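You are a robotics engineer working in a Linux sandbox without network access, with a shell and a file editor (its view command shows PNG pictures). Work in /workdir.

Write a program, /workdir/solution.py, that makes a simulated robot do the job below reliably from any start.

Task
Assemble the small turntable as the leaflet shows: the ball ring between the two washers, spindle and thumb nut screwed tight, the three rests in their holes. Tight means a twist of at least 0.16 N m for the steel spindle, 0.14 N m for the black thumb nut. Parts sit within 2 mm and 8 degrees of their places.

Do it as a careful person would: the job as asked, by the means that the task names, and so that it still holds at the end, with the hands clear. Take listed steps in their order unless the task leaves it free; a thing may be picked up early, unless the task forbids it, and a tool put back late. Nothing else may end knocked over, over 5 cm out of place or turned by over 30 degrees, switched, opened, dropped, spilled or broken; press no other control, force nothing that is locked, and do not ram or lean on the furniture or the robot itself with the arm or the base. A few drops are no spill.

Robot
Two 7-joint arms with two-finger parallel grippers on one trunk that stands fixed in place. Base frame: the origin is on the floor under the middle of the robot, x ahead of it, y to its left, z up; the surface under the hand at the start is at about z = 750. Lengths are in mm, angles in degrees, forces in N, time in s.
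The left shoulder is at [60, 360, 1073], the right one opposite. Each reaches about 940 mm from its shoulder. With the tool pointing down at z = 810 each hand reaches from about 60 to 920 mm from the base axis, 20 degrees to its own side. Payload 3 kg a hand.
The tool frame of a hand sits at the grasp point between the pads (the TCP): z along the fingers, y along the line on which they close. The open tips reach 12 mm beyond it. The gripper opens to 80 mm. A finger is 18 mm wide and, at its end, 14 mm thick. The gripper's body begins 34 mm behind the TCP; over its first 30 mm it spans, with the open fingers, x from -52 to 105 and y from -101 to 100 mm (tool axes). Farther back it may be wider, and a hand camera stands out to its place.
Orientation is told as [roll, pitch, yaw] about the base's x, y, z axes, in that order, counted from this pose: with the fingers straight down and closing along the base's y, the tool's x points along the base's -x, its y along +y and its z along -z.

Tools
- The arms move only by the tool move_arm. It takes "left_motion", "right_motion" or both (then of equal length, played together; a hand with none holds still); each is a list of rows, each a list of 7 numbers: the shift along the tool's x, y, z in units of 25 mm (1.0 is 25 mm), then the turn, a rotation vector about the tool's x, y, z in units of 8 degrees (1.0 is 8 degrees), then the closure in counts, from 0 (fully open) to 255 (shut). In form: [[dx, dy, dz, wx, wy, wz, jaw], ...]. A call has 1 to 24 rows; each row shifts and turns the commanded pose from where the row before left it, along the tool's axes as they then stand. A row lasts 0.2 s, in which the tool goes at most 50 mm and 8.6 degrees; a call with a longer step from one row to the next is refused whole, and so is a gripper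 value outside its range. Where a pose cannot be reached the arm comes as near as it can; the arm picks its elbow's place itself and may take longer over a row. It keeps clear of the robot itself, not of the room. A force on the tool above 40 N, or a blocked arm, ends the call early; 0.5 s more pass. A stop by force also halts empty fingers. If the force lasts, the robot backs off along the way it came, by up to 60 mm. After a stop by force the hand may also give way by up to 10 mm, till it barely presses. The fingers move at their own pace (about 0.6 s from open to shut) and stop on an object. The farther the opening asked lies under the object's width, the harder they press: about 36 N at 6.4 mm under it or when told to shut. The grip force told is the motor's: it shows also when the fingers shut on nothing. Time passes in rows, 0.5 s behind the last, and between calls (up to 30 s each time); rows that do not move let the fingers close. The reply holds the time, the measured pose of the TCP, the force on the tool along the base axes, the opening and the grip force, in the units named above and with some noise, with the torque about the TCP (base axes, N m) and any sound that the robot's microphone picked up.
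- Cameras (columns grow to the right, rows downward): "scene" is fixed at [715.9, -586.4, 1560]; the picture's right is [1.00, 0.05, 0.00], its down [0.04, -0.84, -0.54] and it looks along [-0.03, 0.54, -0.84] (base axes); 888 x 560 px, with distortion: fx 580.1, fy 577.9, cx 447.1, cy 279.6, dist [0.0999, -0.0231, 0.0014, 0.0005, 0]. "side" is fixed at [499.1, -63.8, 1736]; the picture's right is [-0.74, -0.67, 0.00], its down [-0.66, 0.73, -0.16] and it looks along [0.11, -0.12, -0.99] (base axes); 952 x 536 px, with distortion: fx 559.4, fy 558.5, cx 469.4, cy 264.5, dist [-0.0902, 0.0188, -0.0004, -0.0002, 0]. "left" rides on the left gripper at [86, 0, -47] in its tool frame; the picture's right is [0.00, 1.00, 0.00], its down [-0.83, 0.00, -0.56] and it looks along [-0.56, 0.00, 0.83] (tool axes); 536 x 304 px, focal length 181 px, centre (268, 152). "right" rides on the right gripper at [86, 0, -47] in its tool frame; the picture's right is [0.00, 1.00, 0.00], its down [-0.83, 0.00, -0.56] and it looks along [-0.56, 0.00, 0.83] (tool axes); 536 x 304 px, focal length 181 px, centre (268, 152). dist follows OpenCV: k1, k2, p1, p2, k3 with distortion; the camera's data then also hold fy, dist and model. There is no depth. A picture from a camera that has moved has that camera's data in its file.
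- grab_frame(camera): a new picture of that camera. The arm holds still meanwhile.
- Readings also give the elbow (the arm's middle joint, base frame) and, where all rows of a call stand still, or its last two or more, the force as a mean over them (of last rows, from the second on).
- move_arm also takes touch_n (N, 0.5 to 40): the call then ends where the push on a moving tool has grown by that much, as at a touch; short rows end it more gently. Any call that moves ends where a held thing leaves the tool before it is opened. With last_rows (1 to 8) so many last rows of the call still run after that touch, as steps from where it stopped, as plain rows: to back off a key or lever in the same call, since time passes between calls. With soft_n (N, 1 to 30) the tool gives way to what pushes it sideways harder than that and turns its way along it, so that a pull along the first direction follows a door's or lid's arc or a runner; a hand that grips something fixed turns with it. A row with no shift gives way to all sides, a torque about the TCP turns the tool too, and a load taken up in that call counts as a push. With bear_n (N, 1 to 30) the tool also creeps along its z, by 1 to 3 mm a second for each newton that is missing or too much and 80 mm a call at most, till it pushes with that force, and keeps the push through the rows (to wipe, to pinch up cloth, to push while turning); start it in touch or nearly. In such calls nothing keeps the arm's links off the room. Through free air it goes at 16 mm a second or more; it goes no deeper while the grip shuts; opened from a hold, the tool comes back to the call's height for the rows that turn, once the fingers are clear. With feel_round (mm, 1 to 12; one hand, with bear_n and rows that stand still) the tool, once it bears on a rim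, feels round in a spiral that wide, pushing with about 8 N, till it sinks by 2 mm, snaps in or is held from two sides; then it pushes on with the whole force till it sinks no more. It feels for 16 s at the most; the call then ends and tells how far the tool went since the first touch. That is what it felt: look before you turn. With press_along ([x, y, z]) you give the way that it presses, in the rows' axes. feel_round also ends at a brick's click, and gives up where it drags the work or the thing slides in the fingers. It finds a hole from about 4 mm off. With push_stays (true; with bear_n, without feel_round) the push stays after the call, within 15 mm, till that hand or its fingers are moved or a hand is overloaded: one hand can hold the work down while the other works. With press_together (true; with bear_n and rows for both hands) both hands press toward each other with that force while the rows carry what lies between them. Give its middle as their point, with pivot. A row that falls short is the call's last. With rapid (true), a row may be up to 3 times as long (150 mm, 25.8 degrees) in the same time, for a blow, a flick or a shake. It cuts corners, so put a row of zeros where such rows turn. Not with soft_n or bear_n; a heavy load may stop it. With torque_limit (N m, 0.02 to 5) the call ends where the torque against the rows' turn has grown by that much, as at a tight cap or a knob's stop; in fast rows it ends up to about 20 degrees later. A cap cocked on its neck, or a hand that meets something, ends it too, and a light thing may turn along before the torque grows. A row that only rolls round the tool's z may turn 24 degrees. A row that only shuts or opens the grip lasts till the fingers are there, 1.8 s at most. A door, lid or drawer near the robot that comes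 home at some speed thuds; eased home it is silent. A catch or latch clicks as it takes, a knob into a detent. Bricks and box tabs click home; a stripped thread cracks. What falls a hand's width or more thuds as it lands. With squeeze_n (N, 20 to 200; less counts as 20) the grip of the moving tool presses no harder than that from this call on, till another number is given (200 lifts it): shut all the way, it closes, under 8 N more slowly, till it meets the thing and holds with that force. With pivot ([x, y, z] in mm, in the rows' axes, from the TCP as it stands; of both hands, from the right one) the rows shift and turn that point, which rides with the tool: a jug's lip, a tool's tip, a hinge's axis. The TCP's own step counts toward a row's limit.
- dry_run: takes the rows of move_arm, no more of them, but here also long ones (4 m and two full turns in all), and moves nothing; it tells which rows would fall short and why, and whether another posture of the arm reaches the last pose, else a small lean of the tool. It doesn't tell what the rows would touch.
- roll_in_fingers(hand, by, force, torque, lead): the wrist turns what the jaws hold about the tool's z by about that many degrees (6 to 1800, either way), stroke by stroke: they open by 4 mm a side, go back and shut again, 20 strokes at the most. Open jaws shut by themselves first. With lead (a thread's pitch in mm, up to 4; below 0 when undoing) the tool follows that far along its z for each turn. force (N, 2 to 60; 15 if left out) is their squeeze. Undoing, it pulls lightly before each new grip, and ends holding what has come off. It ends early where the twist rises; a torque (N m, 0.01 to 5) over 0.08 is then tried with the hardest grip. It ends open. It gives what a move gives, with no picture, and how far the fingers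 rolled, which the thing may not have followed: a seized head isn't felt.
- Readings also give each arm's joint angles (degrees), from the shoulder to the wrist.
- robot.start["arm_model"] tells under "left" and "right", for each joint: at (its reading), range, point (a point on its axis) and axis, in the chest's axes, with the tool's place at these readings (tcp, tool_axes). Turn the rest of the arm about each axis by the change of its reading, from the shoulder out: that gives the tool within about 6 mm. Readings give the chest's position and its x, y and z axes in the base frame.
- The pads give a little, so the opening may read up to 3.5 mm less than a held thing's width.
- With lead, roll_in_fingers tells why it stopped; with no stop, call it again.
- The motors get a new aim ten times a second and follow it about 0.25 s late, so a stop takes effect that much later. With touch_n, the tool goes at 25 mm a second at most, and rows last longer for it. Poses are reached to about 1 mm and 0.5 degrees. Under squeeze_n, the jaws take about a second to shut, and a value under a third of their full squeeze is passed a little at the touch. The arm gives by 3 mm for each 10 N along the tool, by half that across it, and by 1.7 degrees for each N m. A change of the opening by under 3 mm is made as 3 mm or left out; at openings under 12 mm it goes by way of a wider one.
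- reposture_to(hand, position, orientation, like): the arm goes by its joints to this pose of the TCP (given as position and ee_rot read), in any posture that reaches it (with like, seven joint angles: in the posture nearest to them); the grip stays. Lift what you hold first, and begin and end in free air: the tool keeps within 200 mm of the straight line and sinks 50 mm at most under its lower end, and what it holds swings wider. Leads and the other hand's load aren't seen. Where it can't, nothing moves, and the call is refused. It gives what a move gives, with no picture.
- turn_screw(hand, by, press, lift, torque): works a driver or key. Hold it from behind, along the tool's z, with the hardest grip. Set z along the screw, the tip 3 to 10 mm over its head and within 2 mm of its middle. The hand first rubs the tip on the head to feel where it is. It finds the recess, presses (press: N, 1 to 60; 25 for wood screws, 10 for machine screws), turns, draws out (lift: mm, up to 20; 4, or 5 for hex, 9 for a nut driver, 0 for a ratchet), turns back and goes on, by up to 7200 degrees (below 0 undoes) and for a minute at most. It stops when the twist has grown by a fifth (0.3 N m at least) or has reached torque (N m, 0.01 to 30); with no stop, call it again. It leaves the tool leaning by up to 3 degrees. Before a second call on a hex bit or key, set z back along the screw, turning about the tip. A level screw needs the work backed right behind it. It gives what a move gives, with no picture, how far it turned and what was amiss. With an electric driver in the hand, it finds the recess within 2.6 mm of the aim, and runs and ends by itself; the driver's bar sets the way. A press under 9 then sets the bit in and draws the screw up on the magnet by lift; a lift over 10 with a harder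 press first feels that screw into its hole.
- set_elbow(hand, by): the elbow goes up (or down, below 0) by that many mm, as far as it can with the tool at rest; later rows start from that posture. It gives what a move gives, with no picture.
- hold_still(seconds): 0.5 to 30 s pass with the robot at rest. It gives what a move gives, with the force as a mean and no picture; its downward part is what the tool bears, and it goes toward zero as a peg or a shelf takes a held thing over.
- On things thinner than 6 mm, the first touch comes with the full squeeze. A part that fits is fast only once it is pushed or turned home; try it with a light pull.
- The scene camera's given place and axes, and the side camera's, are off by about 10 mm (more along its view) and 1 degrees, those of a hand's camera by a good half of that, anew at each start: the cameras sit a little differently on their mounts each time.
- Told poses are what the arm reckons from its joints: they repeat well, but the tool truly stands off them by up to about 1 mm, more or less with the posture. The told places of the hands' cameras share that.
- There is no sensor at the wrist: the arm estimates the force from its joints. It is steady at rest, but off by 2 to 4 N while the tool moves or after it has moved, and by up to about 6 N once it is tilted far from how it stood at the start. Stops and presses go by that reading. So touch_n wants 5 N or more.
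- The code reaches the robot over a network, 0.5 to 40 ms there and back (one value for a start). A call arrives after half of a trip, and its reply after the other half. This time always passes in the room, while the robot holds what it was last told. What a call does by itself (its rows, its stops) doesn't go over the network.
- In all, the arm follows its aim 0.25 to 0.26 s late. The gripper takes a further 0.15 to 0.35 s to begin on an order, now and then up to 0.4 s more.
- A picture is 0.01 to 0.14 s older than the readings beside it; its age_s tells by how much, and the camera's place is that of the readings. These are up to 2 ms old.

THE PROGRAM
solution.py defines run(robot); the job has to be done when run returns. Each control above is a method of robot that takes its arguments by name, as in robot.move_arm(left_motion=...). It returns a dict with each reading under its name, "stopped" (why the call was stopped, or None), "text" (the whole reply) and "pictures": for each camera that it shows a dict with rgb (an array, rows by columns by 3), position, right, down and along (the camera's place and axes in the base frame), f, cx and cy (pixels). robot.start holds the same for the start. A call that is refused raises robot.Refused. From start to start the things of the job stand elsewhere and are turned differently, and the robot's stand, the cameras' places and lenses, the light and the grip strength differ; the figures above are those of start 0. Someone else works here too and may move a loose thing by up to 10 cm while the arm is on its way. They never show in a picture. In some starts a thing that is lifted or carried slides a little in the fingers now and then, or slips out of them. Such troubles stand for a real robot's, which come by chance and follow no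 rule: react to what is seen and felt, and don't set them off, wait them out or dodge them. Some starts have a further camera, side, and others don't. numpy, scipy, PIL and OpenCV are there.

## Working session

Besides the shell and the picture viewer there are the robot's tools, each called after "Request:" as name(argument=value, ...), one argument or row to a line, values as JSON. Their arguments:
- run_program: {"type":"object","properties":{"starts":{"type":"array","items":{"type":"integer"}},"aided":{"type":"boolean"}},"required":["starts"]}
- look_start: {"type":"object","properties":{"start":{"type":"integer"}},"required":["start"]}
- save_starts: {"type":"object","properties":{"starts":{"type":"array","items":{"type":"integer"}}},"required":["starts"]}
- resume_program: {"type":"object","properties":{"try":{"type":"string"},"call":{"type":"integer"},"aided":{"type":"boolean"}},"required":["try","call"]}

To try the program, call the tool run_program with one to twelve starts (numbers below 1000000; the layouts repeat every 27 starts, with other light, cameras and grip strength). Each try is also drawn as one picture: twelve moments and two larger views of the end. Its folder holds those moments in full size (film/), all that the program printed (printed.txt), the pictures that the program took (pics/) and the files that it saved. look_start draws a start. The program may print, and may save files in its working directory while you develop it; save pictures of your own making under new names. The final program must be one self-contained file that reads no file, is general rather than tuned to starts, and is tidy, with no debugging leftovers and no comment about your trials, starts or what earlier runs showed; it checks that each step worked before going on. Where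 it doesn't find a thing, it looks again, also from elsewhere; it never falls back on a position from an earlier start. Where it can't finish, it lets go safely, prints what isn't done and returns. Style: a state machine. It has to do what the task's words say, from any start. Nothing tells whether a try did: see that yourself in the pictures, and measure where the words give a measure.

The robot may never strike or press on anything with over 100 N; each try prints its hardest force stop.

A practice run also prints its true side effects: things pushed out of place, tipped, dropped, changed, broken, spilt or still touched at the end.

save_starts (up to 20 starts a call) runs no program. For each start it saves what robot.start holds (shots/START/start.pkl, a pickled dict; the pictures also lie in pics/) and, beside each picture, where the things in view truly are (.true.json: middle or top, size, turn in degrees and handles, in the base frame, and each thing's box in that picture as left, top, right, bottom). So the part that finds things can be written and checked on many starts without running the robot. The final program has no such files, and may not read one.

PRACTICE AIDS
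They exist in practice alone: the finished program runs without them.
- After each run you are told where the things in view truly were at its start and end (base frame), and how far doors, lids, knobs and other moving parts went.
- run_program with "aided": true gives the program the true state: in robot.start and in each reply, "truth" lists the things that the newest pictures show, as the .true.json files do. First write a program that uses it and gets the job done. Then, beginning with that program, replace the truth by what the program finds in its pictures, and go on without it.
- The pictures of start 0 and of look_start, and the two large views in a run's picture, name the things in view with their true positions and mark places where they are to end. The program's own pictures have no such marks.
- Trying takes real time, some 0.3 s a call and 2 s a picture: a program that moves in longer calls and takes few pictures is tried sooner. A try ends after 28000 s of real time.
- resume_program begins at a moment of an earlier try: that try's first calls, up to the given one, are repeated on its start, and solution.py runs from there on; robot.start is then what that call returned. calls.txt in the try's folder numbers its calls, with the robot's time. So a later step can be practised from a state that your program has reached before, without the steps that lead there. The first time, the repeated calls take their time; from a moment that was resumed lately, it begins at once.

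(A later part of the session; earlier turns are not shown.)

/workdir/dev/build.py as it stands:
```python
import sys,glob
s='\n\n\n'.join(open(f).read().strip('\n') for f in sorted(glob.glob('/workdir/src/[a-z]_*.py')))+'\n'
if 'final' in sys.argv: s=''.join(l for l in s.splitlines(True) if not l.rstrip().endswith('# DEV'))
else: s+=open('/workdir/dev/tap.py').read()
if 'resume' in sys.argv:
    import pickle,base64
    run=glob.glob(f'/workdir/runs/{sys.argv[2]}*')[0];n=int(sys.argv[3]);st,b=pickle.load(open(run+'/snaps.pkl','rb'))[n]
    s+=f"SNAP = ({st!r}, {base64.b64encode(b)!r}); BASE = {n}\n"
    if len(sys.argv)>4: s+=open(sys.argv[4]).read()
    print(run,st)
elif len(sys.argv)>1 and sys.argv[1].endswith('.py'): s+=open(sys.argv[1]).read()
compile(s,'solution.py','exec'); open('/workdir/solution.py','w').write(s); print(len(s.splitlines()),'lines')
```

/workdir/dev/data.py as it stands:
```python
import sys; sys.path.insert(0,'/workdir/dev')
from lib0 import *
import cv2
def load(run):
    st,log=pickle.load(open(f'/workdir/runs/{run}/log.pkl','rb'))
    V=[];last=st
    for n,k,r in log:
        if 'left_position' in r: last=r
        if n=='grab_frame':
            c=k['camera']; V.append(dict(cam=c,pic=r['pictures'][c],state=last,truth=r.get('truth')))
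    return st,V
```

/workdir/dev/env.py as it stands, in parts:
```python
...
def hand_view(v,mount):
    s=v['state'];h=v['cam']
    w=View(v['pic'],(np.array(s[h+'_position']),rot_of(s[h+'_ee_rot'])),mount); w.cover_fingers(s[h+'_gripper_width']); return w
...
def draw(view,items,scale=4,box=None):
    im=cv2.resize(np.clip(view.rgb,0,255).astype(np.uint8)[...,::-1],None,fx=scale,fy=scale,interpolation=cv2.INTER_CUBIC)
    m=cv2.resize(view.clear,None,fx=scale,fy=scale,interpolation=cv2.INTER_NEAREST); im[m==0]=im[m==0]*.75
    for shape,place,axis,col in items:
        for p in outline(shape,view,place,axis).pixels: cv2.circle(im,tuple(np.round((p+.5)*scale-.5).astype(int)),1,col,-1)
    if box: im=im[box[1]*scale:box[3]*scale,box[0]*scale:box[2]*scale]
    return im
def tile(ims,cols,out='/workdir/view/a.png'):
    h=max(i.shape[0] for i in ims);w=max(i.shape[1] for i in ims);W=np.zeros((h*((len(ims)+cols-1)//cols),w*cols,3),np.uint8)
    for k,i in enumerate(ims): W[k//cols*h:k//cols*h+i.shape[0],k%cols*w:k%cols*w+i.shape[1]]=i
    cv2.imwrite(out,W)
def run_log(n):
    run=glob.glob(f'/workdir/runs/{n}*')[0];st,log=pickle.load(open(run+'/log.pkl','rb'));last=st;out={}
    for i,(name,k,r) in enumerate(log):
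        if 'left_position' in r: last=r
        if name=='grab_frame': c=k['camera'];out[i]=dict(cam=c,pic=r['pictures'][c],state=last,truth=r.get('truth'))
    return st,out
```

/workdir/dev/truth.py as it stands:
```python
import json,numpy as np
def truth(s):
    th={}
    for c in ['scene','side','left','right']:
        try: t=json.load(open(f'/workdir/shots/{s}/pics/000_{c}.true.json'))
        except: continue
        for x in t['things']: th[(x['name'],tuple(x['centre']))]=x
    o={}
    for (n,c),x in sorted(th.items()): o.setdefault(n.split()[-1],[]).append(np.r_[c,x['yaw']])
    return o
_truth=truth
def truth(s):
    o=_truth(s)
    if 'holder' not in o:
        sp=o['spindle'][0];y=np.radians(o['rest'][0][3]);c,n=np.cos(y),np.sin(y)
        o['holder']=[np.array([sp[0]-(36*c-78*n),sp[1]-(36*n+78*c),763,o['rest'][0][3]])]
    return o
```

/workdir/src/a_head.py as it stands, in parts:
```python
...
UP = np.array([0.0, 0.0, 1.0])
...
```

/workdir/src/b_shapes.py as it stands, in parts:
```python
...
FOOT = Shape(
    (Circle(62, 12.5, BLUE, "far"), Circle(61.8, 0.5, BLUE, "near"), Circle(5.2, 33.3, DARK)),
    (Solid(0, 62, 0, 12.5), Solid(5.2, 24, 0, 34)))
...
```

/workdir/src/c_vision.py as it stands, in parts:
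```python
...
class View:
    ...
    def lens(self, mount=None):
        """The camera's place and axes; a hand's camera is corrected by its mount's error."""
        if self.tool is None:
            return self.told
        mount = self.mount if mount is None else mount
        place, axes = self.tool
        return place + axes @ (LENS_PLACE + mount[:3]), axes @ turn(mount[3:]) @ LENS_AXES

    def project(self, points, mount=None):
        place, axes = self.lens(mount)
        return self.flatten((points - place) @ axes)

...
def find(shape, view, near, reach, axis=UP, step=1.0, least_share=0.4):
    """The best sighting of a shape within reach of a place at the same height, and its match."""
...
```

View /workdir/runs/038_start46/film.png

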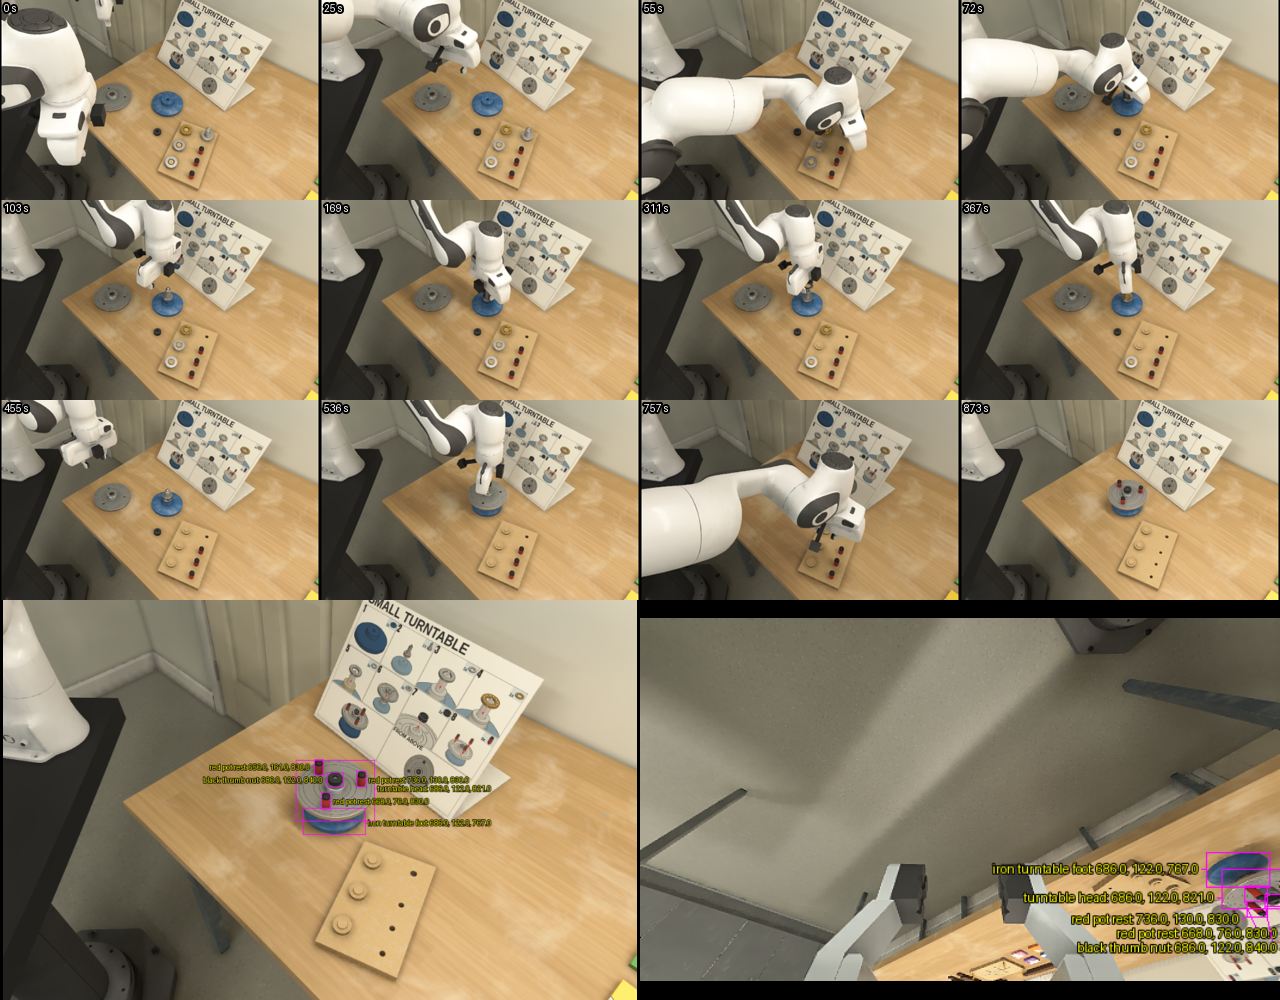

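```bash
cd /workdir; ls runs/038_start46 runs/038_start46/film; df -h /workdir | tail -1; du -sh runs
```

```text
runs/038_start46:
calls.txt
film
film.png
pics
printed.txt
solution.py

runs/038_start46/film:
00_0s.png
01_25s.png
02_55s.png
03_72s.png
04_103s.png
05_169s.png
06_311s.png
07_367s.png
08_455s.png
09_536s.png
10_757s.png
11_873s.png
/dev/vda        252G  3.7G   78G   5% /
2.2G	runs
```

Request:
run_program(
  starts=[1080,1081,1083,1084,1085,1086,1087,1088,1089,1090,1091,1092],
)

```text
start 1080: the program ran to its end; ended at 747 s after 271 calls; force stops 0; side effects: none; picture: runs/039_start1080/film.png
truly, at the start (base frame, mm): iron turntable foot middle [649.0, -69.0, 767.0], turned -65.0 degrees; steel washer middle [711.0, -266.0, 776.0], turned -32.0 degrees; brass ball ring middle [784.0, -151.0, 777.0], turned -32.0 degrees; steel washer middle [748.0, -209.0, 776.0], turned -32.0 degrees; turntable head middle [499.0, 68.0, 761.0], turned -60.0 degrees; red pot rest middle [816.0, -240.0, 777.0], turned -32.0 degrees; red pot rest middle [791.0, -279.0, 777.0], turned -32.0 degrees; red pot rest middle [766.0, -318.0, 777.0], turned -32.0 degrees; steel spindle middle [852.0, -183.0, 791.0], turned 148.0 degrees; black thumb nut middle [475.0, -189.0, 755.0], turned -68.0 degrees; small turntable leaflet middle [850.0, 74.0, 883.0], turned -39.0 degrees; parts holder middle [780.0, -229.0, 763.0], turned -32.0 degrees
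truly, at the end (base frame, mm): iron turntable foot middle [649.0, -69.0, 767.0], turned -67.0 degrees; steel washer middle [649.0, -69.0, 808.0], turned -19.0 degrees; brass ball ring middle [649.0, -69.0, 803.0], turned -19.0 degrees; steel washer middle [648.0, -69.0, 798.0], turned -18.0 degrees; turntable head middle [649.0, -69.0, 821.0], turned -76.0 degrees; red pot rest middle [697.0, -57.0, 830.0], turned -17.0 degrees; red pot rest middle [614.0, -33.0, 830.0], turned -62.0 degrees; red pot rest middle [635.0, -118.0, 830.0], turned 12.0 degrees; steel spindle middle [649.0, -69.0, 809.0], turned -87.0 degrees; black thumb nut middle [649.0, -69.0, 840.0], turned -70.0 degrees; door middle [475.0, 899.0, 999.0], turned to 0.0 degrees (shut 0.0, open 100.0)
truly, parts that move: door turns from 0 (shut) to 100 (open) degrees: 0 at the start, 0 to 0 on the way, 0 at the end
The spindle is tight: the twist rose to 0.28 N m.
The nut is tight: the twist rose to 0.26 N m.
The turntable is assembled.

start 1081: the program ran to its end; ended at 747 s after 273 calls; force stops 0; side effects: none; picture: runs/039_start1081/film.png
truly, at the start (base frame, mm): iron turntable foot middle [655.0, -88.0, 767.0], turned -42.0 degrees; steel washer middle [649.0, -271.0, 776.0], turned -49.0 degrees; brass ball ring middle [751.0, -181.0, 777.0], turned -49.0 degrees; steel washer middle [700.0, -226.0, 776.0], turned -49.0 degrees; turntable head middle [497.0, 9.0, 761.0], turned 136.0 degrees; red pot rest middle [756.0, -275.0, 777.0], turned -49.0 degrees; red pot rest middle [722.0, -305.0, 777.0], turned -49.0 degrees; red pot rest middle [687.0, -336.0, 777.0], turned -49.0 degrees; steel spindle middle [807.0, -230.0, 791.0], turned 131.0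 degrees; black thumb nut middle [451.0, -173.0, 755.0], turned 111.0 degrees; small turntable leaflet middle [738.0, 155.0, 883.0], turned -49.0 degrees; parts holder middle [725.0, -254.0, 763.0], turned -49.0 degrees
truly, at the end (base frame, mm): iron turntable foot middle [654.0, -89.0, 767.0], turned -44.0 degrees; steel washer middle [654.0, -89.0, 808.0], turned -18.0 degrees; brass ball ring middle [654.0, -89.0, 803.0], turned -34.0 degrees; steel washer middle [654.0, -89.0, 798.0], turned -34.0 degrees; turntable head middle [654.0, -89.0, 821.0], turned 121.0 degrees; red pot rest middle [654.0, -39.0, 830.0], turned -4.0 degrees; red pot rest middle [611.0, -115.0, 830.0], turned -20.0 degrees; red pot rest middle [698.0, -113.0, 830.0], turned -49.0 degrees; steel spindle middle [654.0, -89.0, 809.0], turned -104.0 degrees; black thumb nut middle [654.0, -89.0, 840.0], turned 95.0 degrees; door middle [475.0, 899.0, 999.0], turned to 0.0 degrees (shut 0.0, open 100.0); door lever middle [679.0, 695.0, 1021.0], turned to -0.0 degrees (shut 0.0, open 40.0)
truly, parts that move: door lever turns from 0 (shut) to 40 (open) degrees: -0 at the start, -0 to -0 on the way, -0 at the end; door turns from 0 (shut) to 100 (open) degrees: 0 at the start, 0 to 0 on the way, 0 at the end
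The spindle is tight: the twist rose to 0.28 N m.
The nut is tight: the twist rose to 0.26 N m.
The turntable is assembled.

start 1083: the program ran to its end; ended at 774 s after 311 calls; force stops 0; side effects: none; picture: runs/039_start1083/film.png
truly, at the start (base frame, mm): iron turntable foot middle [535.0, 29.0, 767.0], turned -20.0 degrees; steel washer middle [659.0, -72.0, 776.0], turned -80.0 degrees; brass ball ring middle [793.0, -48.0, 777.0], turned -80.0 degrees; steel washer middle [726.0, -60.0, 776.0], turned -80.0 degrees; turntable head middle [586.0, 228.0, 761.0], turned -42.0 degrees; red pot rest middle [749.0, -131.0, 777.0], turned -80.0 degrees; red pot rest middle [703.0, -139.0, 777.0], turned -80.0 degrees; red pot rest middle [658.0, -147.0, 777.0], turned -80.0 degrees; steel spindle middle [816.0, -119.0, 791.0], turned 100.0 degrees; black thumb nut middle [408.0, 69.0, 755.0], turned 58.0 degrees; small turntable leaflet middle [846.0, 301.0, 883.0], turned -46.0 degrees; parts holder middle [732.0, -97.0, 763.0], turned -80.0 degrees
truly, at the end (base frame, mm): iron turntable foot middle [533.0, 29.0, 767.0], turned -21.0 degrees; steel washer middle [532.0, 29.0, 798.0], turned -65.0 degrees; brass ball ring middle [533.0, 29.0, 803.0], turned -99.0 degrees; steel washer middle [533.0, 29.0, 808.0], turned -89.0 degrees; turntable head middle [533.0, 29.0, 821.0], turned -30.0 degrees; red pot rest middle [558.0, 72.0, 830.0], turned -50.0 degrees; red pot rest middle [558.0, -15.0, 830.0], turned -5.0 degrees; red pot rest middle [483.0, 29.0, 830.0], turned -65.0 degrees; steel spindle middle [533.0, 29.0, 809.0], turned -133.0 degrees; black thumb nut middle [533.0, 29.0, 840.0], turned 119.0 degrees
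The spindle is tight: the twist rose to 0.28 N m.
The nut is tight: the twist rose to 0.26 N m.
The turntable is assembled.

start 1084: the program ran to its end; ended at 755 s after 288 calls; force stops 0; side effects: none; picture: runs/039_start1084/film.png
truly, at the start (base frame, mm): iron turntable foot middle [720.0, -81.0, 767.0], turned -49.0 degrees; steel washer middle [756.0, -281.0, 776.0], turned -38.0 degrees; brass ball ring middle [840.0, -174.0, 777.0], turned -38.0 degrees; steel washer middle [798.0, -227.0, 776.0], turned -38.0 degrees; turntable head middle [576.0, 94.0, 761.0], turned 130.0 degrees; red pot rest middle [862.0, -265.0, 777.0], turned -38.0 degrees; red pot rest middle [834.0, -301.0, 777.0], turned -38.0 degrees; red pot rest middle [806.0, -338.0, 777.0], turned -38.0 degrees; steel spindle middle [904.0, -212.0, 791.0], turned 142.0 degrees; black thumb nut middle [520.0, -55.0, 755.0], turned -36.0 degrees; small turntable leaflet middle [952.0, 55.0, 883.0], turned -41.0 degrees; parts holder middle [828.0, -251.0, 763.0], turned -38.0 degrees
truly, at the end (base frame, mm): iron turntable foot middle [719.0, -83.0, 767.0], turned -51.0 degrees; steel washer middle [720.0, -83.0, 808.0], turned -33.0 degrees; brass ball ring middle [720.0, -83.0, 803.0], turned -40.0 degrees; steel washer middle [719.0, -83.0, 798.0], turned -40.0 degrees; turntable head middle [719.0, -83.0, 821.0], turned 99.0 degrees; red pot rest middle [670.0, -91.0, 830.0], turned -23.0 degrees; red pot rest middle [750.0, -122.0, 830.0], turned -52.0 degrees; red pot rest middle [738.0, -36.0, 830.0], turned -23.0 degrees; steel spindle middle [719.0, -83.0, 809.0], turned 147.0 degrees; black thumb nut middle [719.0, -83.0, 840.0], turned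 -53.0 degrees; door middle [546.0, 899.0, 999.0], turned to 0.0 degrees (shut 0.0, open 100.0)
truly, parts that move: door turns from 0 (shut) to 100 (open) degrees: 0 at the start, 0 to 0 on the way, 0 at the end
The spindle is tight: the twist rose to 0.26 N m.
The nut is tight: the twist rose to 0.26 N m.
The turntable is assembled.

start 1085: the program ran to its end; ended at 788 s after 342 calls; force stops 0; side effects: none; picture: runs/039_start1085/film.png
truly, at the start (base frame, mm): iron turntable foot middle [567.0, -22.0, 767.0], turned 138.0 degrees; steel washer middle [681.0, -111.0, 776.0], turned -61.0 degrees; brass ball ring middle [801.0, -46.0, 777.0], turned -61.0 degrees; steel washer middle [741.0, -78.0, 776.0], turned -61.0 degrees; turntable head middle [515.0, 215.0, 761.0], turned 117.0 degrees; red pot rest middle [785.0, -138.0, 777.0], turned -61.0 degrees; red pot rest middle [745.0, -160.0, 777.0], turned -61.0 degrees; red pot rest middle [705.0, -183.0, 777.0], turned -61.0 degrees; steel spindle middle [845.0, -106.0, 791.0], turned 119.0 degrees; black thumb nut middle [407.0, 91.0, 755.0], turned 115.0 degrees; small turntable leaflet middle [803.0, 306.0, 883.0], turned -37.0 degrees; parts holder middle [759.0, -112.0, 763.0], turned -61.0 degrees
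truly, at the end (base frame, mm): iron turntable foot middle [574.0, -28.0, 767.0], turned 134.0 degrees; steel washer middle [574.0, -28.0, 808.0], turned -76.0 degrees; brass ball ring middle [574.0, -28.0, 803.0], turned -92.0 degrees; steel washer middle [574.0, -28.0, 798.0], turned -46.0 degrees; turntable head middle [574.0, -28.0, 821.0], turned 105.0 degrees; red pot rest middle [525.0, -41.0, 830.0], turned -47.0 degrees; red pot rest middle [609.0, -63.0, 830.0], turned -91.0 degrees; red pot rest middle [586.0, 20.0, 830.0], turned -31.0 degrees; steel spindle middle [574.0, -28.0, 809.0], turned -117.0 degrees; black thumb nut middle [574.0, -28.0, 840.0], turned 101.0 degrees
The spindle is tight: the twist rose to 0.28 N m.
The nut is tight: the twist rose to 0.26 N m.
The turntable is assembled.

start 1086: the program ran to its end; ended at 770 s after 336 calls; force stops 0; side effects: none; picture: runs/039_start1086/film.png
truly, at the start (base frame, mm): iron turntable foot middle [567.0, -35.0, 767.0], turned -47.0 degrees; steel washer middle [724.0, -140.0, 776.0], turned -21.0 degrees; brass ball ring middle [772.0, -12.0, 777.0], turned -21.0 degrees; steel washer middle [748.0, -76.0, 776.0], turned -21.0 degrees; turntable head middle [534.0, 232.0, 761.0], turned 180.0 degrees; red pot rest middle [821.0, -93.0, 777.0], turned -21.0 degrees; red pot rest middle [805.0, -136.0, 777.0], turned -21.0 degrees; red pot rest middle [788.0, -179.0, 777.0], turned -21.0 degrees; steel spindle middle [845.0, -29.0, 791.0], turned 159.0 degrees; black thumb nut middle [455.0, 25.0, 755.0], turned 132.0 degrees; small turntable leaflet middle [904.0, 229.0, 883.0], turned -36.0 degrees; parts holder middle [784.0, -89.0, 763.0], turned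 -21.0 degrees
truly, at the end (base frame, mm): iron turntable foot middle [567.0, -36.0, 767.0], turned -49.0 degrees; steel washer middle [567.0, -36.0, 798.0], turned -6.0 degrees; brass ball ring middle [567.0, -36.0, 803.0], turned -52.0 degrees; steel washer middle [567.0, -35.0, 808.0], turned -6.0 degrees; turntable head middle [567.0, -36.0, 821.0], turned 164.0 degrees; red pot rest middle [553.0, -84.0, 830.0], turned 11.0 degrees; red pot rest middle [532.0, 0.0, 830.0], turned -50.0 degrees; red pot rest middle [616.0, -23.0, 830.0], turned -6.0 degrees; steel spindle middle [567.0, -36.0, 809.0], turned -90.0 degrees; black thumb nut middle [567.0, -36.0, 840.0], turned -168.0 degrees
The spindle is tight: the twist rose to 0.28 N m.
The nut is tight: the twist rose to 0.26 N m.
The turntable is assembled.

start 1087: the program ran to its end; ended at 733 s after 280 calls; force stops 0; side effects: none; picture: runs/039_start1087/film.png
truly, at the start (base frame, mm): iron turntable foot middle [701.0, -11.0, 767.0], turned 32.0 degrees; steel washer middle [752.0, -240.0, 776.0], turned -23.0 degrees; brass ball ring middle [806.0, -115.0, 777.0], turned -23.0 degrees; steel washer middle [779.0, -178.0, 776.0], turned -23.0 degrees; turntable head middle [561.0, -129.0, 761.0], turned -52.0 degrees; red pot rest middle [851.0, -197.0, 777.0], turned -23.0 degrees; red pot rest middle [833.0, -240.0, 777.0], turned -23.0 degrees; red pot rest middle [815.0, -282.0, 777.0], turned -23.0 degrees; steel spindle middle [878.0, -135.0, 791.0], turned 157.0 degrees; black thumb nut middle [460.0, -28.0, 755.0], turned -55.0 degrees; parts holder middle [814.0, -192.0, 763.0], turned -23.0 degrees
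truly, at the end (base frame, mm): iron turntable foot middle [701.0, -11.0, 767.0], turned 31.0 degrees; steel washer middle [701.0, -11.0, 808.0], turned -15.0 degrees; brass ball ring middle [701.0, -11.0, 803.0], turned -15.0 degrees; steel washer middle [701.0, -11.0, 798.0], turned -13.0 degrees; turntable head middle [700.0, -11.0, 821.0], turned -57.0 degrees; red pot rest middle [655.0, 12.0, 830.0], turned -38.0 degrees; red pot rest middle [703.0, -61.0, 830.0], turned 22.0 degrees; red pot rest middle [742.0, 16.0, 830.0], turned -9.0 degrees; steel spindle middle [701.0, -11.0, 809.0], turned -92.0 degrees; black thumb nut middle [701.0, -11.0, 840.0], turned -76.0 degrees; door middle [511.0, 935.0, 999.0], turned to 0.0 degrees (shut 0.0, open 100.0); door lever middle [715.0, 731.0, 1021.0], turned to -0.0 degrees (shut 0.0, open 40.0)
truly, parts that move: door lever turns from 0 (shut) to 40 (open) degrees: -0 at the start, -0 to -0 on the way, -0 at the end; door turns from 0 (shut) to 100 (open) degrees: 0 at the start, 0 to 0 on the way, 0 at the end
The spindle is tight: the twist rose to 0.28 N m.
The nut is tight: the twist rose to 0.26 N m.
The turntable is assembled.

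start 1088: the program ran to its end; ended at 988 s after 419 calls; force stops 0; side effects: none; picture: runs/039_start1088/film.png
truly, at the start (base frame, mm): iron turntable foot middle [687.0, 108.0, 767.0], turned 60.0 degrees; steel washer middle [687.0, -72.0, 776.0], turned -44.0 degrees; brass ball ring middle [782.0, 25.0, 777.0], turned -44.0 degrees; steel washer middle [734.0, -23.0, 776.0], turned -44.0 degrees; turntable head middle [517.0, 221.0, 761.0], turned -34.0 degrees; red pot rest middle [794.0, -68.0, 777.0], turned -44.0 degrees; red pot rest middle [762.0, -101.0, 777.0], turned -44.0 degrees; red pot rest middle [730.0, -134.0, 777.0], turned -44.0 degrees; steel spindle middle [842.0, -20.0, 791.0], turned 136.0 degrees; black thumb nut middle [498.0, 4.0, 755.0], turned 165.0 degrees; small turntable leaflet middle [862.0, 213.0, 883.0], turned -43.0 degrees; parts holder middle [762.0, -50.0, 763.0], turned -44.0 degrees
truly, at the end (base frame, mm): iron turntable foot middle [684.0, 110.0, 767.0], turned 59.0 degrees; steel washer middle [684.0, 110.0, 798.0], turned -31.0 degrees; brass ball ring middle [684.0, 109.0, 803.0], turned -160.0 degrees; steel washer middle [684.0, 109.0, 808.0], turned -45.0 degrees; turntable head middle [684.0, 109.0, 821.0], turned -30.0 degrees; red pot rest middle [710.0, 152.0, 830.0], turned -29.0 degrees; red pot rest middle [634.0, 110.0, 830.0], turned -29.0 degrees; red pot rest middle [709.0, 65.0, 830.0], turned 31.0 degrees; steel spindle middle [684.0, 110.0, 809.0], turned -113.0 degrees; black thumb nut middle [684.0, 110.0, 840.0], turned -165.0 degrees
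The spindle is tight: the twist rose to 0.28 N m.
The ring has slipped out of the fingers.
The nut is tight: the twist rose to 0.26 N m.
The turntable is assembled.

start 1089: the program ran to its end; ended at 825 s after 349 calls; force stops 0; side effects: none; picture: runs/039_start1089/film.png
truly, at the start (base frame, mm): iron turntable foot middle [677.0, 127.0, 767.0], turned -144.0 degrees; steel washer middle [666.0, -106.0, 776.0], turned -47.0 degrees; brass ball ring middle [765.0, -13.0, 777.0], turned -47.0 degrees; steel washer middle [716.0, -60.0, 776.0], turned -47.0 degrees; turntable head middle [482.0, 202.0, 761.0], turned -138.0 degrees; red pot rest middle [773.0, -107.0, 777.0], turned -47.0 degrees; red pot rest middle [740.0, -138.0, 777.0], turned -47.0 degrees; red pot rest middle [706.0, -170.0, 777.0], turned -47.0 degrees; steel spindle middle [823.0, -61.0, 791.0], turned 133.0 degrees; black thumb nut middle [586.0, -30.0, 755.0], turned -82.0 degrees; small turntable leaflet middle [818.0, 321.0, 883.0], turned -56.0 degrees; parts holder middle [742.0, -87.0, 763.0], turned -47.0 degrees
truly, at the end (base frame, mm): iron turntable foot middle [675.0, 126.0, 767.0], turned -146.0 degrees; steel washer middle [675.0, 126.0, 798.0], turned -47.0 degrees; brass ball ring middle [675.0, 126.0, 803.0], turned -47.0 degrees; steel washer middle [675.0, 126.0, 808.0], turned -33.0 degrees; turntable head middle [675.0, 127.0, 821.0], turned -140.0 degrees; red pot rest middle [693.0, 174.0, 830.0], turned 58.0 degrees; red pot rest middle [625.0, 118.0, 830.0], turned -17.0 degrees; red pot rest middle [707.0, 88.0, 830.0], turned -18.0 degrees; steel spindle middle [675.0, 126.0, 809.0], turned -102.0 degrees; black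 thumb nut middle [675.0, 126.0, 840.0], turned -22.0 degrees
The spindle is tight: the twist rose to 0.28 N m.
The nut is tight: the twist rose to 0.26 N m.
The turntable is assembled.

start 1090: the program ran to its end; ended at 1313 s after 531 calls; force stops 0; side effects: none; picture: runs/039_start1090/film.png
truly, at the start (base frame, mm): iron turntable foot middle [642.0, 36.0, 767.0], turned -44.0 degrees; steel washer middle [644.0, -202.0, 776.0], turned -35.0 degrees; brass ball ring middle [722.0, -91.0, 777.0], turned -35.0 degrees; steel washer middle [683.0, -146.0, 776.0], turned -35.0 degrees; turntable head middle [434.0, 124.0, 761.0], turned -52.0 degrees; red pot rest middle [749.0, -181.0, 777.0], turned -35.0 degrees; red pot rest middle [723.0, -218.0, 777.0], turned -35.0 degrees; red pot rest middle [696.0, -256.0, 777.0], turned -35.0 degrees; steel spindle middle [789.0, -125.0, 791.0], turned 145.0 degrees; black thumb nut middle [571.0, -111.0, 755.0], turned -28.0 degrees; parts holder middle [714.0, -168.0, 763.0], turned -35.0 degrees; small turntable leaflet middle [912.0, 154.0, 883.0], turned -30.0 degrees
truly, at the end (base frame, mm): iron turntable foot middle [641.0, 33.0, 767.0], turned -50.0 degrees; turntable head middle [641.0, 33.0, 821.0], turned -70.0 degrees; red pot rest middle [687.0, 50.0, 830.0], turned -22.0 degrees; red pot rest middle [445.0, 133.0, 758.0], turned 133.0 degrees; red pot rest middle [699.0, -254.0, 777.0], turned -35.0 degrees; black thumb nut middle [641.0, 33.0, 840.0], turned 9.0 degrees
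The spindle has slipped out of the fingers.
The spindle is tight: the twist rose to 0.28 N m.
The nut is tight: the twist rose to 0.26 N m.
The rest has slipped out of the fingers.
Not finished: ALIGN was tried 10 times. Still to fit: rest, rest.

start 1091: the program ran to its end; ended at 734 s after 317 calls; force stops 0; side effects: none; picture: runs/039_start1091/film.png
truly, at the start (base frame, mm): iron turntable foot middle [588.0, 113.0, 767.0], turned 127.0 degrees; steel washer middle [665.0, -146.0, 776.0], turned -13.0 degrees; brass ball ring middle [695.0, -14.0, 777.0], turned -13.0 degrees; steel washer middle [680.0, -80.0, 776.0], turned -13.0 degrees; turntable head middle [500.0, 293.0, 761.0], turned 119.0 degrees; red pot rest middle [754.0, -87.0, 777.0], turned -13.0 degrees; red pot rest middle [744.0, -131.0, 777.0], turned -13.0 degrees; red pot rest middle [734.0, -176.0, 777.0], turned -13.0 degrees; steel spindle middle [769.0, -20.0, 791.0], turned 167.0 degrees; black thumb nut middle [466.0, 38.0, 755.0], turned -24.0 degrees; parts holder middle [717.0, -88.0, 763.0], turned -13.0 degrees
truly, at the end (base frame, mm): iron turntable foot middle [587.0, 113.0, 767.0], turned 126.0 degrees; steel washer middle [588.0, 113.0, 808.0], turned 15.0 degrees; brass ball ring middle [588.0, 113.0, 803.0], turned -1.0 degrees; steel washer middle [587.0, 112.0, 798.0], turned -1.0 degrees; turntable head middle [588.0, 113.0, 821.0], turned 132.0 degrees; red pot rest middle [635.0, 97.0, 830.0], turned -28.0 degrees; red pot rest middle [577.0, 161.0, 830.0], turned 33.0 degrees; red pot rest middle [550.0, 79.0, 830.0], turned 16.0 degrees; steel spindle middle [587.0, 113.0, 809.0], turned -67.0 degrees; black thumb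 nut middle [587.0, 113.0, 840.0], turned -11.0 degrees
The spindle is tight: the twist rose to 0.28 N m.
The nut is tight: the twist rose to 0.26 N m.
The turntable is assembled.

start 1092: the program ran to its end; ended at 767 s after 316 calls; force stops 0; side effects: none; picture: runs/039_start1092/film.png
truly, at the start (base frame, mm): iron turntable foot middle [692.0, 64.0, 767.0], turned -135.0 degrees; steel washer middle [668.0, -167.0, 776.0], turned -48.0 degrees; brass ball ring middle [768.0, -76.0, 777.0], turned -48.0 degrees; steel washer middle [718.0, -121.0, 776.0], turned -48.0 degrees; turntable head middle [420.0, 102.0, 761.0], turned -15.0 degrees; red pot rest middle [775.0, -169.0, 777.0], turned -48.0 degrees; red pot rest middle [741.0, -200.0, 777.0], turned -48.0 degrees; red pot rest middle [707.0, -231.0, 777.0], turned -48.0 degrees; steel spindle middle [825.0, -124.0, 791.0], turned 132.0 degrees; black thumb nut middle [533.0, -57.0, 755.0], turned 1.0 degrees; small turntable leaflet middle [799.0, 286.0, 883.0], turned -45.0 degrees; parts holder middle [743.0, -149.0, 763.0], turned -48.0 degrees
truly, at the end (base frame, mm): iron turntable foot middle [690.0, 65.0, 767.0], turned -136.0 degrees; steel washer middle [690.0, 65.0, 808.0], turned -18.0 degrees; brass ball ring middle [690.0, 65.0, 803.0], turned -33.0 degrees; steel washer middle [690.0, 65.0, 798.0], turned -34.0 degrees; turntable head middle [691.0, 65.0, 821.0], turned -28.0 degrees; red pot rest middle [718.0, 22.0, 830.0], turned 28.0 degrees; red pot rest middle [641.0, 62.0, 830.0], turned -31.0 degrees; red pot rest middle [714.0, 109.0, 830.0], turned -31.0 degrees; steel spindle middle [690.0, 65.0, 809.0], turned -117.0 degrees;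 black thumb nut middle [690.0, 65.0, 840.0], turned 34.0 degrees
The spindle is tight: the twist rose to 0.28 N m.
The nut is tight: the twist rose to 0.26 N m.
The turntable is assembled.
```

```bash
cd /workdir; python dev/build.py
```

```text
1955 lines
```

Request:
run_program(
  starts=[1090,1085],
  aided=true,
)

```text
start 1090: the program ran to its end; ended at 194 s after 113 calls; force stops 0; side effects: none; picture: runs/040_start1090/film.png
truly, at the start (base frame, mm): iron turntable foot middle [642.0, 36.0, 767.0], turned -44.0 degrees; steel washer middle [644.0, -202.0, 776.0], turned -35.0 degrees; brass ball ring middle [722.0, -91.0, 777.0], turned -35.0 degrees; steel washer middle [683.0, -146.0, 776.0], turned -35.0 degrees; turntable head middle [434.0, 124.0, 761.0], turned -52.0 degrees; red pot rest middle [749.0, -181.0, 777.0], turned -35.0 degrees; red pot rest middle [723.0, -218.0, 777.0], turned -35.0 degrees; red pot rest middle [696.0, -256.0, 777.0], turned -35.0 degrees; steel spindle middle [789.0, -125.0, 791.0], turned 145.0 degrees; black thumb nut middle [571.0, -111.0, 755.0], turned -28.0 degrees; parts holder middle [714.0, -168.0, 763.0], turned -35.0 degrees; small turntable leaflet middle [912.0, 154.0, 883.0], turned -30.0 degrees
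truly, at the end (base frame, mm): iron turntable foot middle [642.0, 36.0, 767.0], turned -44.0 degrees; steel washer middle [644.0, -202.0, 776.0], turned -35.0 degrees; brass ball ring middle [722.0, -91.0, 777.0], turned -35.0 degrees; steel washer middle [683.0, -146.0, 776.0], turned -35.0 degrees; turntable head middle [434.0, 124.0, 761.0], turned -52.0 degrees; red pot rest middle [749.0, -181.0, 777.0], turned -35.0 degrees; red pot rest middle [723.0, -218.0, 777.0], turned -35.0 degrees; red pot rest middle [696.0, -256.0, 777.0], turned -35.0 degrees; steel spindle middle [789.0, -125.0, 791.0], turned 145.0 degrees; black thumb nut middle [571.0, -111.0, 755.0], turned -28.0 degrees
Not finished: SURVEY was tried 10 times. Still to fit: spindle, washer, ring, washer, head, nut, rest, rest, rest.

start 1085: the program ran to its end; ended at 761 s after 323 calls; force stops 0; side effects: none; picture: runs/040_start1085/film.png
truly, at the start (base frame, mm): iron turntable foot middle [567.0, -22.0, 767.0], turned 138.0 degrees; steel washer middle [681.0, -111.0, 776.0], turned -61.0 degrees; brass ball ring middle [801.0, -46.0, 777.0], turned -61.0 degrees; steel washer middle [741.0, -78.0, 776.0], turned -61.0 degrees; turntable head middle [515.0, 215.0, 761.0], turned 117.0 degrees; red pot rest middle [785.0, -138.0, 777.0], turned -61.0 degrees; red pot rest middle [745.0, -160.0, 777.0], turned -61.0 degrees; red pot rest middle [705.0, -183.0, 777.0], turned -61.0 degrees; steel spindle middle [845.0, -106.0, 791.0], turned 119.0 degrees; black thumb nut middle [407.0, 91.0, 755.0], turned 115.0 degrees; small turntable leaflet middle [803.0, 306.0, 883.0], turned -37.0 degrees; parts holder middle [759.0, -112.0, 763.0], turned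 -61.0 degrees
truly, at the end (base frame, mm): iron turntable foot middle [566.0, -23.0, 767.0], turned 137.0 degrees; steel washer middle [566.0, -22.0, 808.0], turned -81.0 degrees; brass ball ring middle [566.0, -22.0, 803.0], turned -81.0 degrees; steel washer middle [566.0, -22.0, 798.0], turned -51.0 degrees; turntable head middle [566.0, -23.0, 821.0], turned 100.0 degrees; red pot rest middle [516.0, -31.0, 830.0], turned -46.0 degrees; red pot rest middle [598.0, -61.0, 830.0], turned -92.0 degrees; red pot rest middle [583.0, 25.0, 830.0], turned -32.0 degrees; steel spindle middle [566.0, -23.0, 809.0], turned -115.0 degrees; black thumb nut middle [566.0, -23.0, 840.0], turned 95.0 degrees
The spindle is tight: the twist rose to 0.28 N m.
The nut is tight: the twist rose to 0.26 N m.
The turntable is assembled.
```

```bash
cd /workdir; W=200 cat runs/040_start1090/notes.txt | cut -c1-200 | head -50; ls runs/040_start1090/pics | head -30; cat dev/sheet.py; cat dev/env.py
```

```text
#0 t0 0 spindle SURVEY 
    survey ((2.25 [639.  33. 750.]) (2.23 [639.  27. 750.]))
#1 t5 0 spindle CALIBRATE 
    cal [632.67  40.74 750.  ] 0.28 0.29
    cal [636.46  25.3  750.  ] 0.28 0.31
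    cal [640.49  20.92 750.  ] 0.27 0.24
#7 t16 0 spindle SURVEY 
    survey ((2.11 [639.  30. 750.]) (2.10 [636.  27. 750.]))
#14 t28 0 spindle CALIBRATE 
    cal [633.65  41.11 750.  ] 0.27 0.28
    cal [632.33  26.87 750.  ] 0.29 0.27
    cal [635.82  20.84 750.  ] 0.28 0.24
#20 t39 0 spindle SURVEY 
    survey ((2.08 [639.  33. 750.]) (2.07 [633.  24. 750.]))
#29 t54 0 spindle CALIBRATE 
    cal [631.94  43.48 750.  ] 0.26 0.24
#31 t57 0 spindle SURVEY 
    survey ((2.12 [642.  33. 750.]) (2.11 [633.  27. 750.]))
#40 t70 0 spindle CALIBRATE 
    cal [629.85  40.12 750.  ] 0.23 0.24
#42 t73 0 spindle SURVEY 
    survey ((2.02 [639.  30. 750.]) (2.01 [633.  21. 750.]))
#49 t83 0 spindle CALIBRATE 
    cal [630.74  41.09 750.  ] 0.26 0.24
#51 t87 0 spindle SURVEY 
    survey ((2.04 [639.  30. 750.]) (2.03 [633.  21. 750.]))
#58 t98 0 spindle CALIBRATE 
    cal [631.96  41.21 750.  ] 0.23 0.26
    cal [630.14  25.58 750.  ] 0.25 0.26
    cal [634.31  19.99 750.  ] 0.23 0.21
#64 t109 0 spindle SURVEY 
    survey ((2.04 [639.  33. 750.]) (2.03 [633.  24. 750.]))
#73 t123 0 spindle CALIBRATE 
    cal [629.96  39.7  750.  ] 0.25 0.26
    cal [633.36  23.09 750.  ] 0.23 0.26
    cal [638.8   18.29 750.  ] 0.24 0.21
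#79 t134 0 spindle SURVEY 
    survey ((2.13 [642.  30. 750.]) (2.12 [633.  27. 750.]))
#88 t150 0 spindle CALIBRATE 
    cal [631.27  41.42 750.  ] 0.26 0.25
#90 t153 0 spindle SURVEY 
    survey ((2.02 [639.  30. 750.]) (2.01 [633.  21. 750.]))
#97 t163 0 spindle CALIBRATE 
    cal [632.04  43.6  750.  ] 0.26 0.23
#99 t167 0 spindle SURVEY 
    survey ((2.02 [639.  33. 750.]) (2.01 [633.  21. 750.]))
#106 t177 0 spindle CALIBRATE 
    cal [630.    38.53 750.  ] 0.24 0.27
    cal [632.95  22.77 750.  ] 0.25 0.25
    cal [640.84  18.98 750.  ] 0.27 0.22
000_left.json
000_left.png
000_right.json
000_right.png
000_scene.json
000_scene.png
000_side.json
000_side.png
004_right.json
004_right.png
006_right.json
006_right.png
009_right.json
009_right.png
013_left.json
013_left.png
014_scene.json
014_scene.png
015_right.json
015_right.png
016_side.json
016_side.png
020_right.json
020_right.png
022_right.json
022_right.png
025_right.json
025_right.png
030_left.json
030_left.png
import sys,glob,numpy as np
from PIL import Image,ImageDraw
# usage: sheet.py out cols scale x0,y0,x1,y1 files...
out,cols,sc,box=sys.argv[1],int(sys.argv[2]),float(sys.argv[3]),[int(v) for v in sys.argv[4].split(',')]
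fs=sys.argv[5:]
w,h=int((box[2]-box[0])*sc),int((box[3]-box[1])*sc)
W=Image.new('RGB',(w*cols,h*((len(fs)+cols-1)//cols)))
for i,f in enumerate(fs):
    im=Image.open(f).convert('RGB').crop(box).resize((w,h),Image.BICUBIC); ImageDraw.Draw(im).text((3,3),f.split('/')[-1],fill=(255,0,255))
    W.paste(im,((i%cols)*w,(i//cols)*h))
W.save(out)
import sys,pickle,time,glob; sys.path.insert(0,'/workdir/dev')
for f in sorted(glob.glob('/workdir/src/[a-z]_*.py')): exec(compile(open(f).read(),f,'exec'))
NOTES=[]
def dev_note(*a): NOTES.append(a)
from truth import truth
from data import load
from lib0 import rot_of
np.set_printoptions(precision=2,suppress=True,linewidth=200)
def hand_view(v,mount):
    s=v['state'];h=v['cam']
    w=View(v['pic'],(np.array(s[h+'_position']),rot_of(s[h+'_ee_rot'])),mount); w.cover_fingers(s[h+'_gripper_width']); return w
def start_views(s):
    d=pickle.load(open(f'/workdir/shots/{s}/start.pkl','rb'));o={}
    for c,p in d['pictures'].items():
        if c in('left','right'):
            v=View(p,(np.array(d[c+'_position']),rot_of(d[c+'_ee_rot'])),np.zeros(6)); v.cover_fingers(80)
        else: v=View(p)
        o[c]=v
    return o
import json
def json_view(path,mount,width):
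    j=json.load(open(path.replace('.png','.json')));j['rgb']=cv2.imread(path)[...,::-1].copy()
    R=np.c_[j['right'],j['down'],j['along']]@LENS_AXES.T;R=Rotation.from_matrix(R).as_matrix()
    v=View(j,(np.array(j['position'])-R@LENS_PLACE,R),mount);v.cover_fingers(width);return v
def draw(view,items,scale=4,box=None):
    im=cv2.resize(np.clip(view.rgb,0,255).astype(np.uint8)[...,::-1],None,fx=scale,fy=scale,interpolation=cv2.INTER_CUBIC)
    m=cv2.resize(view.clear,None,fx=scale,fy=scale,interpolation=cv2.INTER_NEAREST); im[m==0]=im[m==0]*.75
    for shape,place,axis,col in items:
        for p in outline(shape,view,place,axis).pixels: cv2.circle(im,tuple(np.round((p+.5)*scale-.5).astype(int)),1,col,-1)
    if box: im=im[box[1]*scale:box[3]*scale,box[0]*scale:box[2]*scale]
    return im
def tile(ims,cols,out='/workdir/view/a.png'):
    h=max(i.shape[0] for i in ims);w=max(i.shape[1] for i in ims);W=np.zeros((h*((len(ims)+cols-1)//cols),w*cols,3),np.uint8)
    for k,i in enumerate(ims): W[k//cols*h:k//cols*h+i.shape[0],k%cols*w:k%cols*w+i.shape[1]]=i
    cv2.imwrite(out,W)
def run_log(n):
    run=glob.glob(f'/workdir/runs/{n}*')[0];st,log=pickle.load(open(run+'/log.pkl','rb'));last=st;out={}
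    for i,(name,k,r) in enumerate(log):
        if 'left_position' in r: last=r
        if name=='grab_frame': c=k['camera'];out[i]=dict(cam=c,pic=r['pictures'][c],state=last,truth=r.get('truth'))
    return st,out
```

```bash
cd /workdir; P=runs/040_start1090/pics; Q=runs/039_start1090/pics; ls $Q | grep png | head -14 | tr '\n' ' '; python dev/sheet.py view/a.png 2 1.1 0,0,536,304 $P/004_right.png $P/006_right.png $Q/004_right.png $Q/006_right.png
```

```text
000_left.png 000_right.png 000_scene.png 000_side.png 004_right.png 006_right.png 009_right.png 013_scene.png 014_right.png 015_left.png 016_side.png 020_right.png 022_right.png 025_right.png 
```

View /workdir/view/a.png

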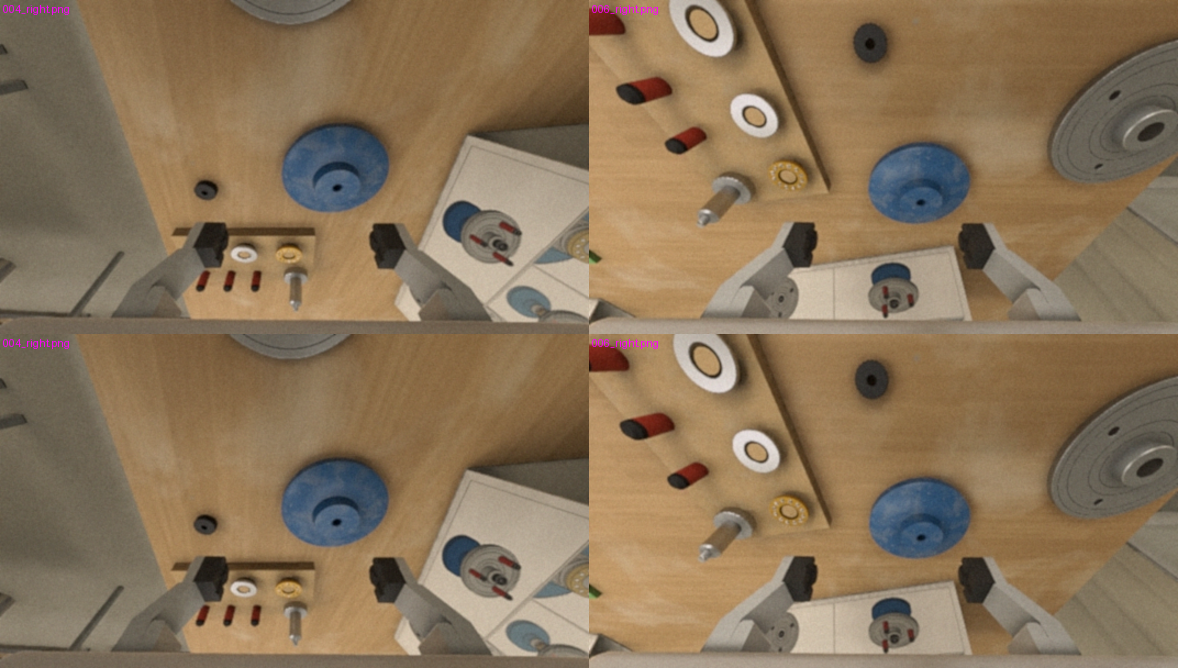

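```bash
cd /workdir; cat > dev/t_c2.py <<'E'
exec(open('/workdir/dev/env.py').read())
st,V=run_log('040_start1090')
ks=[k for k in V if V[k]['cam']=='right'][:3]
print({k:v for k,v in V[ks[0]]['pic'].items() if k!='rgb'})
ims=[]
for k in ks:
    v=hand_view(V[k],np.zeros(6)); 
    print(k,v.lens()[0]-v.told[0], Rotation.from_matrix(v.lens()[1].T@v.told[1]).as_rotvec(degrees=True))
    s,sc=find(FOOT,v,np.array([642.,36,750]),50,step=2)
    for dz in (-16,-12,-8,-4,0,4,8,12,16):
        a,b=find(FOOT,v,np.array([642.,36,750+dz]),50,step=2); print('  ',dz,a.place,round(a.quality,2),round(b,2))
    c=v.project(s.place).astype(int)
    ims.append(draw(v,[(FOOT,s.place,UP,(0,255,0)),(FOOT,np.array([642.,36,750]),UP,(0,0,255))],3,(c[0]-70,c[1]-60,c[0]+70,c[1]+60)))
tile(ims,3)
E
python dev/t_c2.py
```

```text
{'position': array([505.4,  79.5, 937.2]), 'right': array([0.59, 0.81, 0.  ]), 'down': array([ 0.67, -0.48,  0.56]), 'along': array([ 0.46, -0.33, -0.83]), 'f': 180.6, 'cx': 268.0, 'cy': 152.0, 'age_s': 0.124}
2 [ 0.09  0.66 -0.  ] [-0.06 -0.03 -0.08]
   -16 [650.02  36.27 734.  ] 0.75 0.66
   -12 [647.25  36.23 738.  ] 0.86 0.66
   -8 [645.5   35.71 742.  ] 0.39 0.53
   -4 [637.01  38.63 746.  ] 0.34 0.39
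   0 [632.46  40.63 750.  ] 0.29 0.27
   4 [628.13  40.81 754.  ] 0.21 0.2
   8 [628.68  40.77 758.  ] 0.07 0.23
   12 [625.17  41.72 762.  ] 0.07 0.19
   16 [621.51  42.6  766.  ] 0.09 0.17
4 [0.14 0.34 0.3 ] [ 0.08 -0.07 -0.03]
   -16 [643.57  43.07 734.  ] 0.82 0.71
   -12 [642.62  40.35 738.  ] 0.75 0.69
   -8 [639.84  34.51 742.  ] 0.38 0.5
   -4 [638.11  29.65 746.  ] 0.34 0.38
   0 [636.03  25.29 750.  ] 0.29 0.3
   4 [634.14  20.7  754.  ] 0.23 0.23
   8 [631.32  16.77 758.  ] 0.19 0.18
   12 [629.21  16.83 762.  ] 0.06 0.19
   16 [627.44  13.33 766.  ] 0.0 0.15
6 [0.25 0.14 0.15] [0.16 0.   0.06]
   -16 [637.03  38.36 734.  ] 0.81 0.71
   -12 [636.95  36.1  738.  ] 0.66 0.65
   -8 [638.49  29.8  742.  ] 0.4 0.45
   -4 [639.45  25.26 746.  ] 0.35 0.32
   0 [637.77  20.76 750.  ] 0.25 0.24
   4 [634.7  19.2 754. ] 0.22 0.23
   8 [640.83  17.31 758.  ] 0.06 0.18
   12 [632.98  12.54 762.  ] 0.15 0.14
   16 [648.23   6.35 766.  ] 0.16 0.12
```

```bash
cd /workdir; for d in runs/0[2-4]*; do [ -f $d/notes.txt ] && grep -h "mount" $d/notes.txt | tail -1 | sed "s|^|$(basename $d)|" | cut -c1-100; done | awk '{k=$1; sub(/^[0-9]+_/,"",k); if(!(k in s)){s[k]=1; print}}'; grep -c . runs/039_start1090/calls.txt; cat runs/039_start1090/printed.txt
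```

```text
022_start10    mount [-2.11  1.44  9.87  0.21  0.16 -0.09] [641.91  35.36 750.  ] 0.98
022_start5    mount [-5.04  2.31 -3.29 -0.02 -0.3  -0.27] [567.1  -23.56 750.  ] 0.96
022_start6    mount [ 1.74  3.7  -3.56 -0.37 -0.01  0.14] [566.78 -35.87 750.  ] 0.94
022_start7    mount [-3.13 -0.94  7.09  0.62  0.11 -0.27] [701.17 -10.97 750.  ] 0.98
022_start8    mount [ 1.04  2.29 -9.49 -0.03 -0.39  0.05] [685.77 109.08 750.  ] 0.97
022_start9    mount [-4.54  0.95 11.98 -0.28  0.24  0.33] [676.52 126.95 750.  ] 1.00
028_start17    mount [-3.52 -0.01 -4.76  0.16 -0.22 -0.02] [396.65  76.67 750.  ] 0.99
028_start19    mount [-3.83  2.13  7.57  0.25 -0.1  -0.14] [687.79 122.35 750.  ] 0.97
028_start2    mount [-3.24  0.45 -2.88 -0.46 -0.11  0.11] [629.12 141.93 750.  ] 0.95
029_start4    mount [ 0.35 -3.46 -5.35  0.14 -0.47  0.12] [720.33 -80.3  750.  ] 0.92
032_start0    mount [-2.91 -0.93 -5.35  0.09 -0.24 -0.01] [649.29 -69.04 750.  ] 1.00
032_start11    mount [ 4.1  -3.31  0.85 -0.33 -0.07  0.27] [588.24 112.83 750.  ] 0.99
032_start3    mount [ 2.03  7.01 -3.91 -0.15  0.08 -0.52] [534.89  29.14 750.  ] 0.99
035_start12    mount [ 3.32  1.88 -6.5  -0.11 -0.37 -0.04] [693.07  63.96 750.  ] 0.97
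035_start14    mount [  3.05  -2.83 -12.73   0.34  -0.33  -0.03] [ 583.55 -136.73  750.  ] 0.99
035_start20    mount [-0.29  2.88  4.5  -0.1  -0.13  0.01] [ 493.82 -409.7   750.  ] 0.99
035_start24    mount [-2.61 -4.33 -3.75  0.48 -0.26 -0.12] [648.32 -40.42 750.  ] 0.97
040_start1085    mount [ 1.14 -6.69 -7.93 -0.14 -0.25  0.22] [566.94 -22.61 750.  ] 0.97
531
The spindle has slipped out of the fingers.
The spindle is tight: the twist rose to 0.28 N m.
The nut is tight: the twist rose to 0.26 N m.
The rest has slipped out of the fingers.
Not finished: ALIGN was tried 10 times. Still to fit: rest, rest.
```

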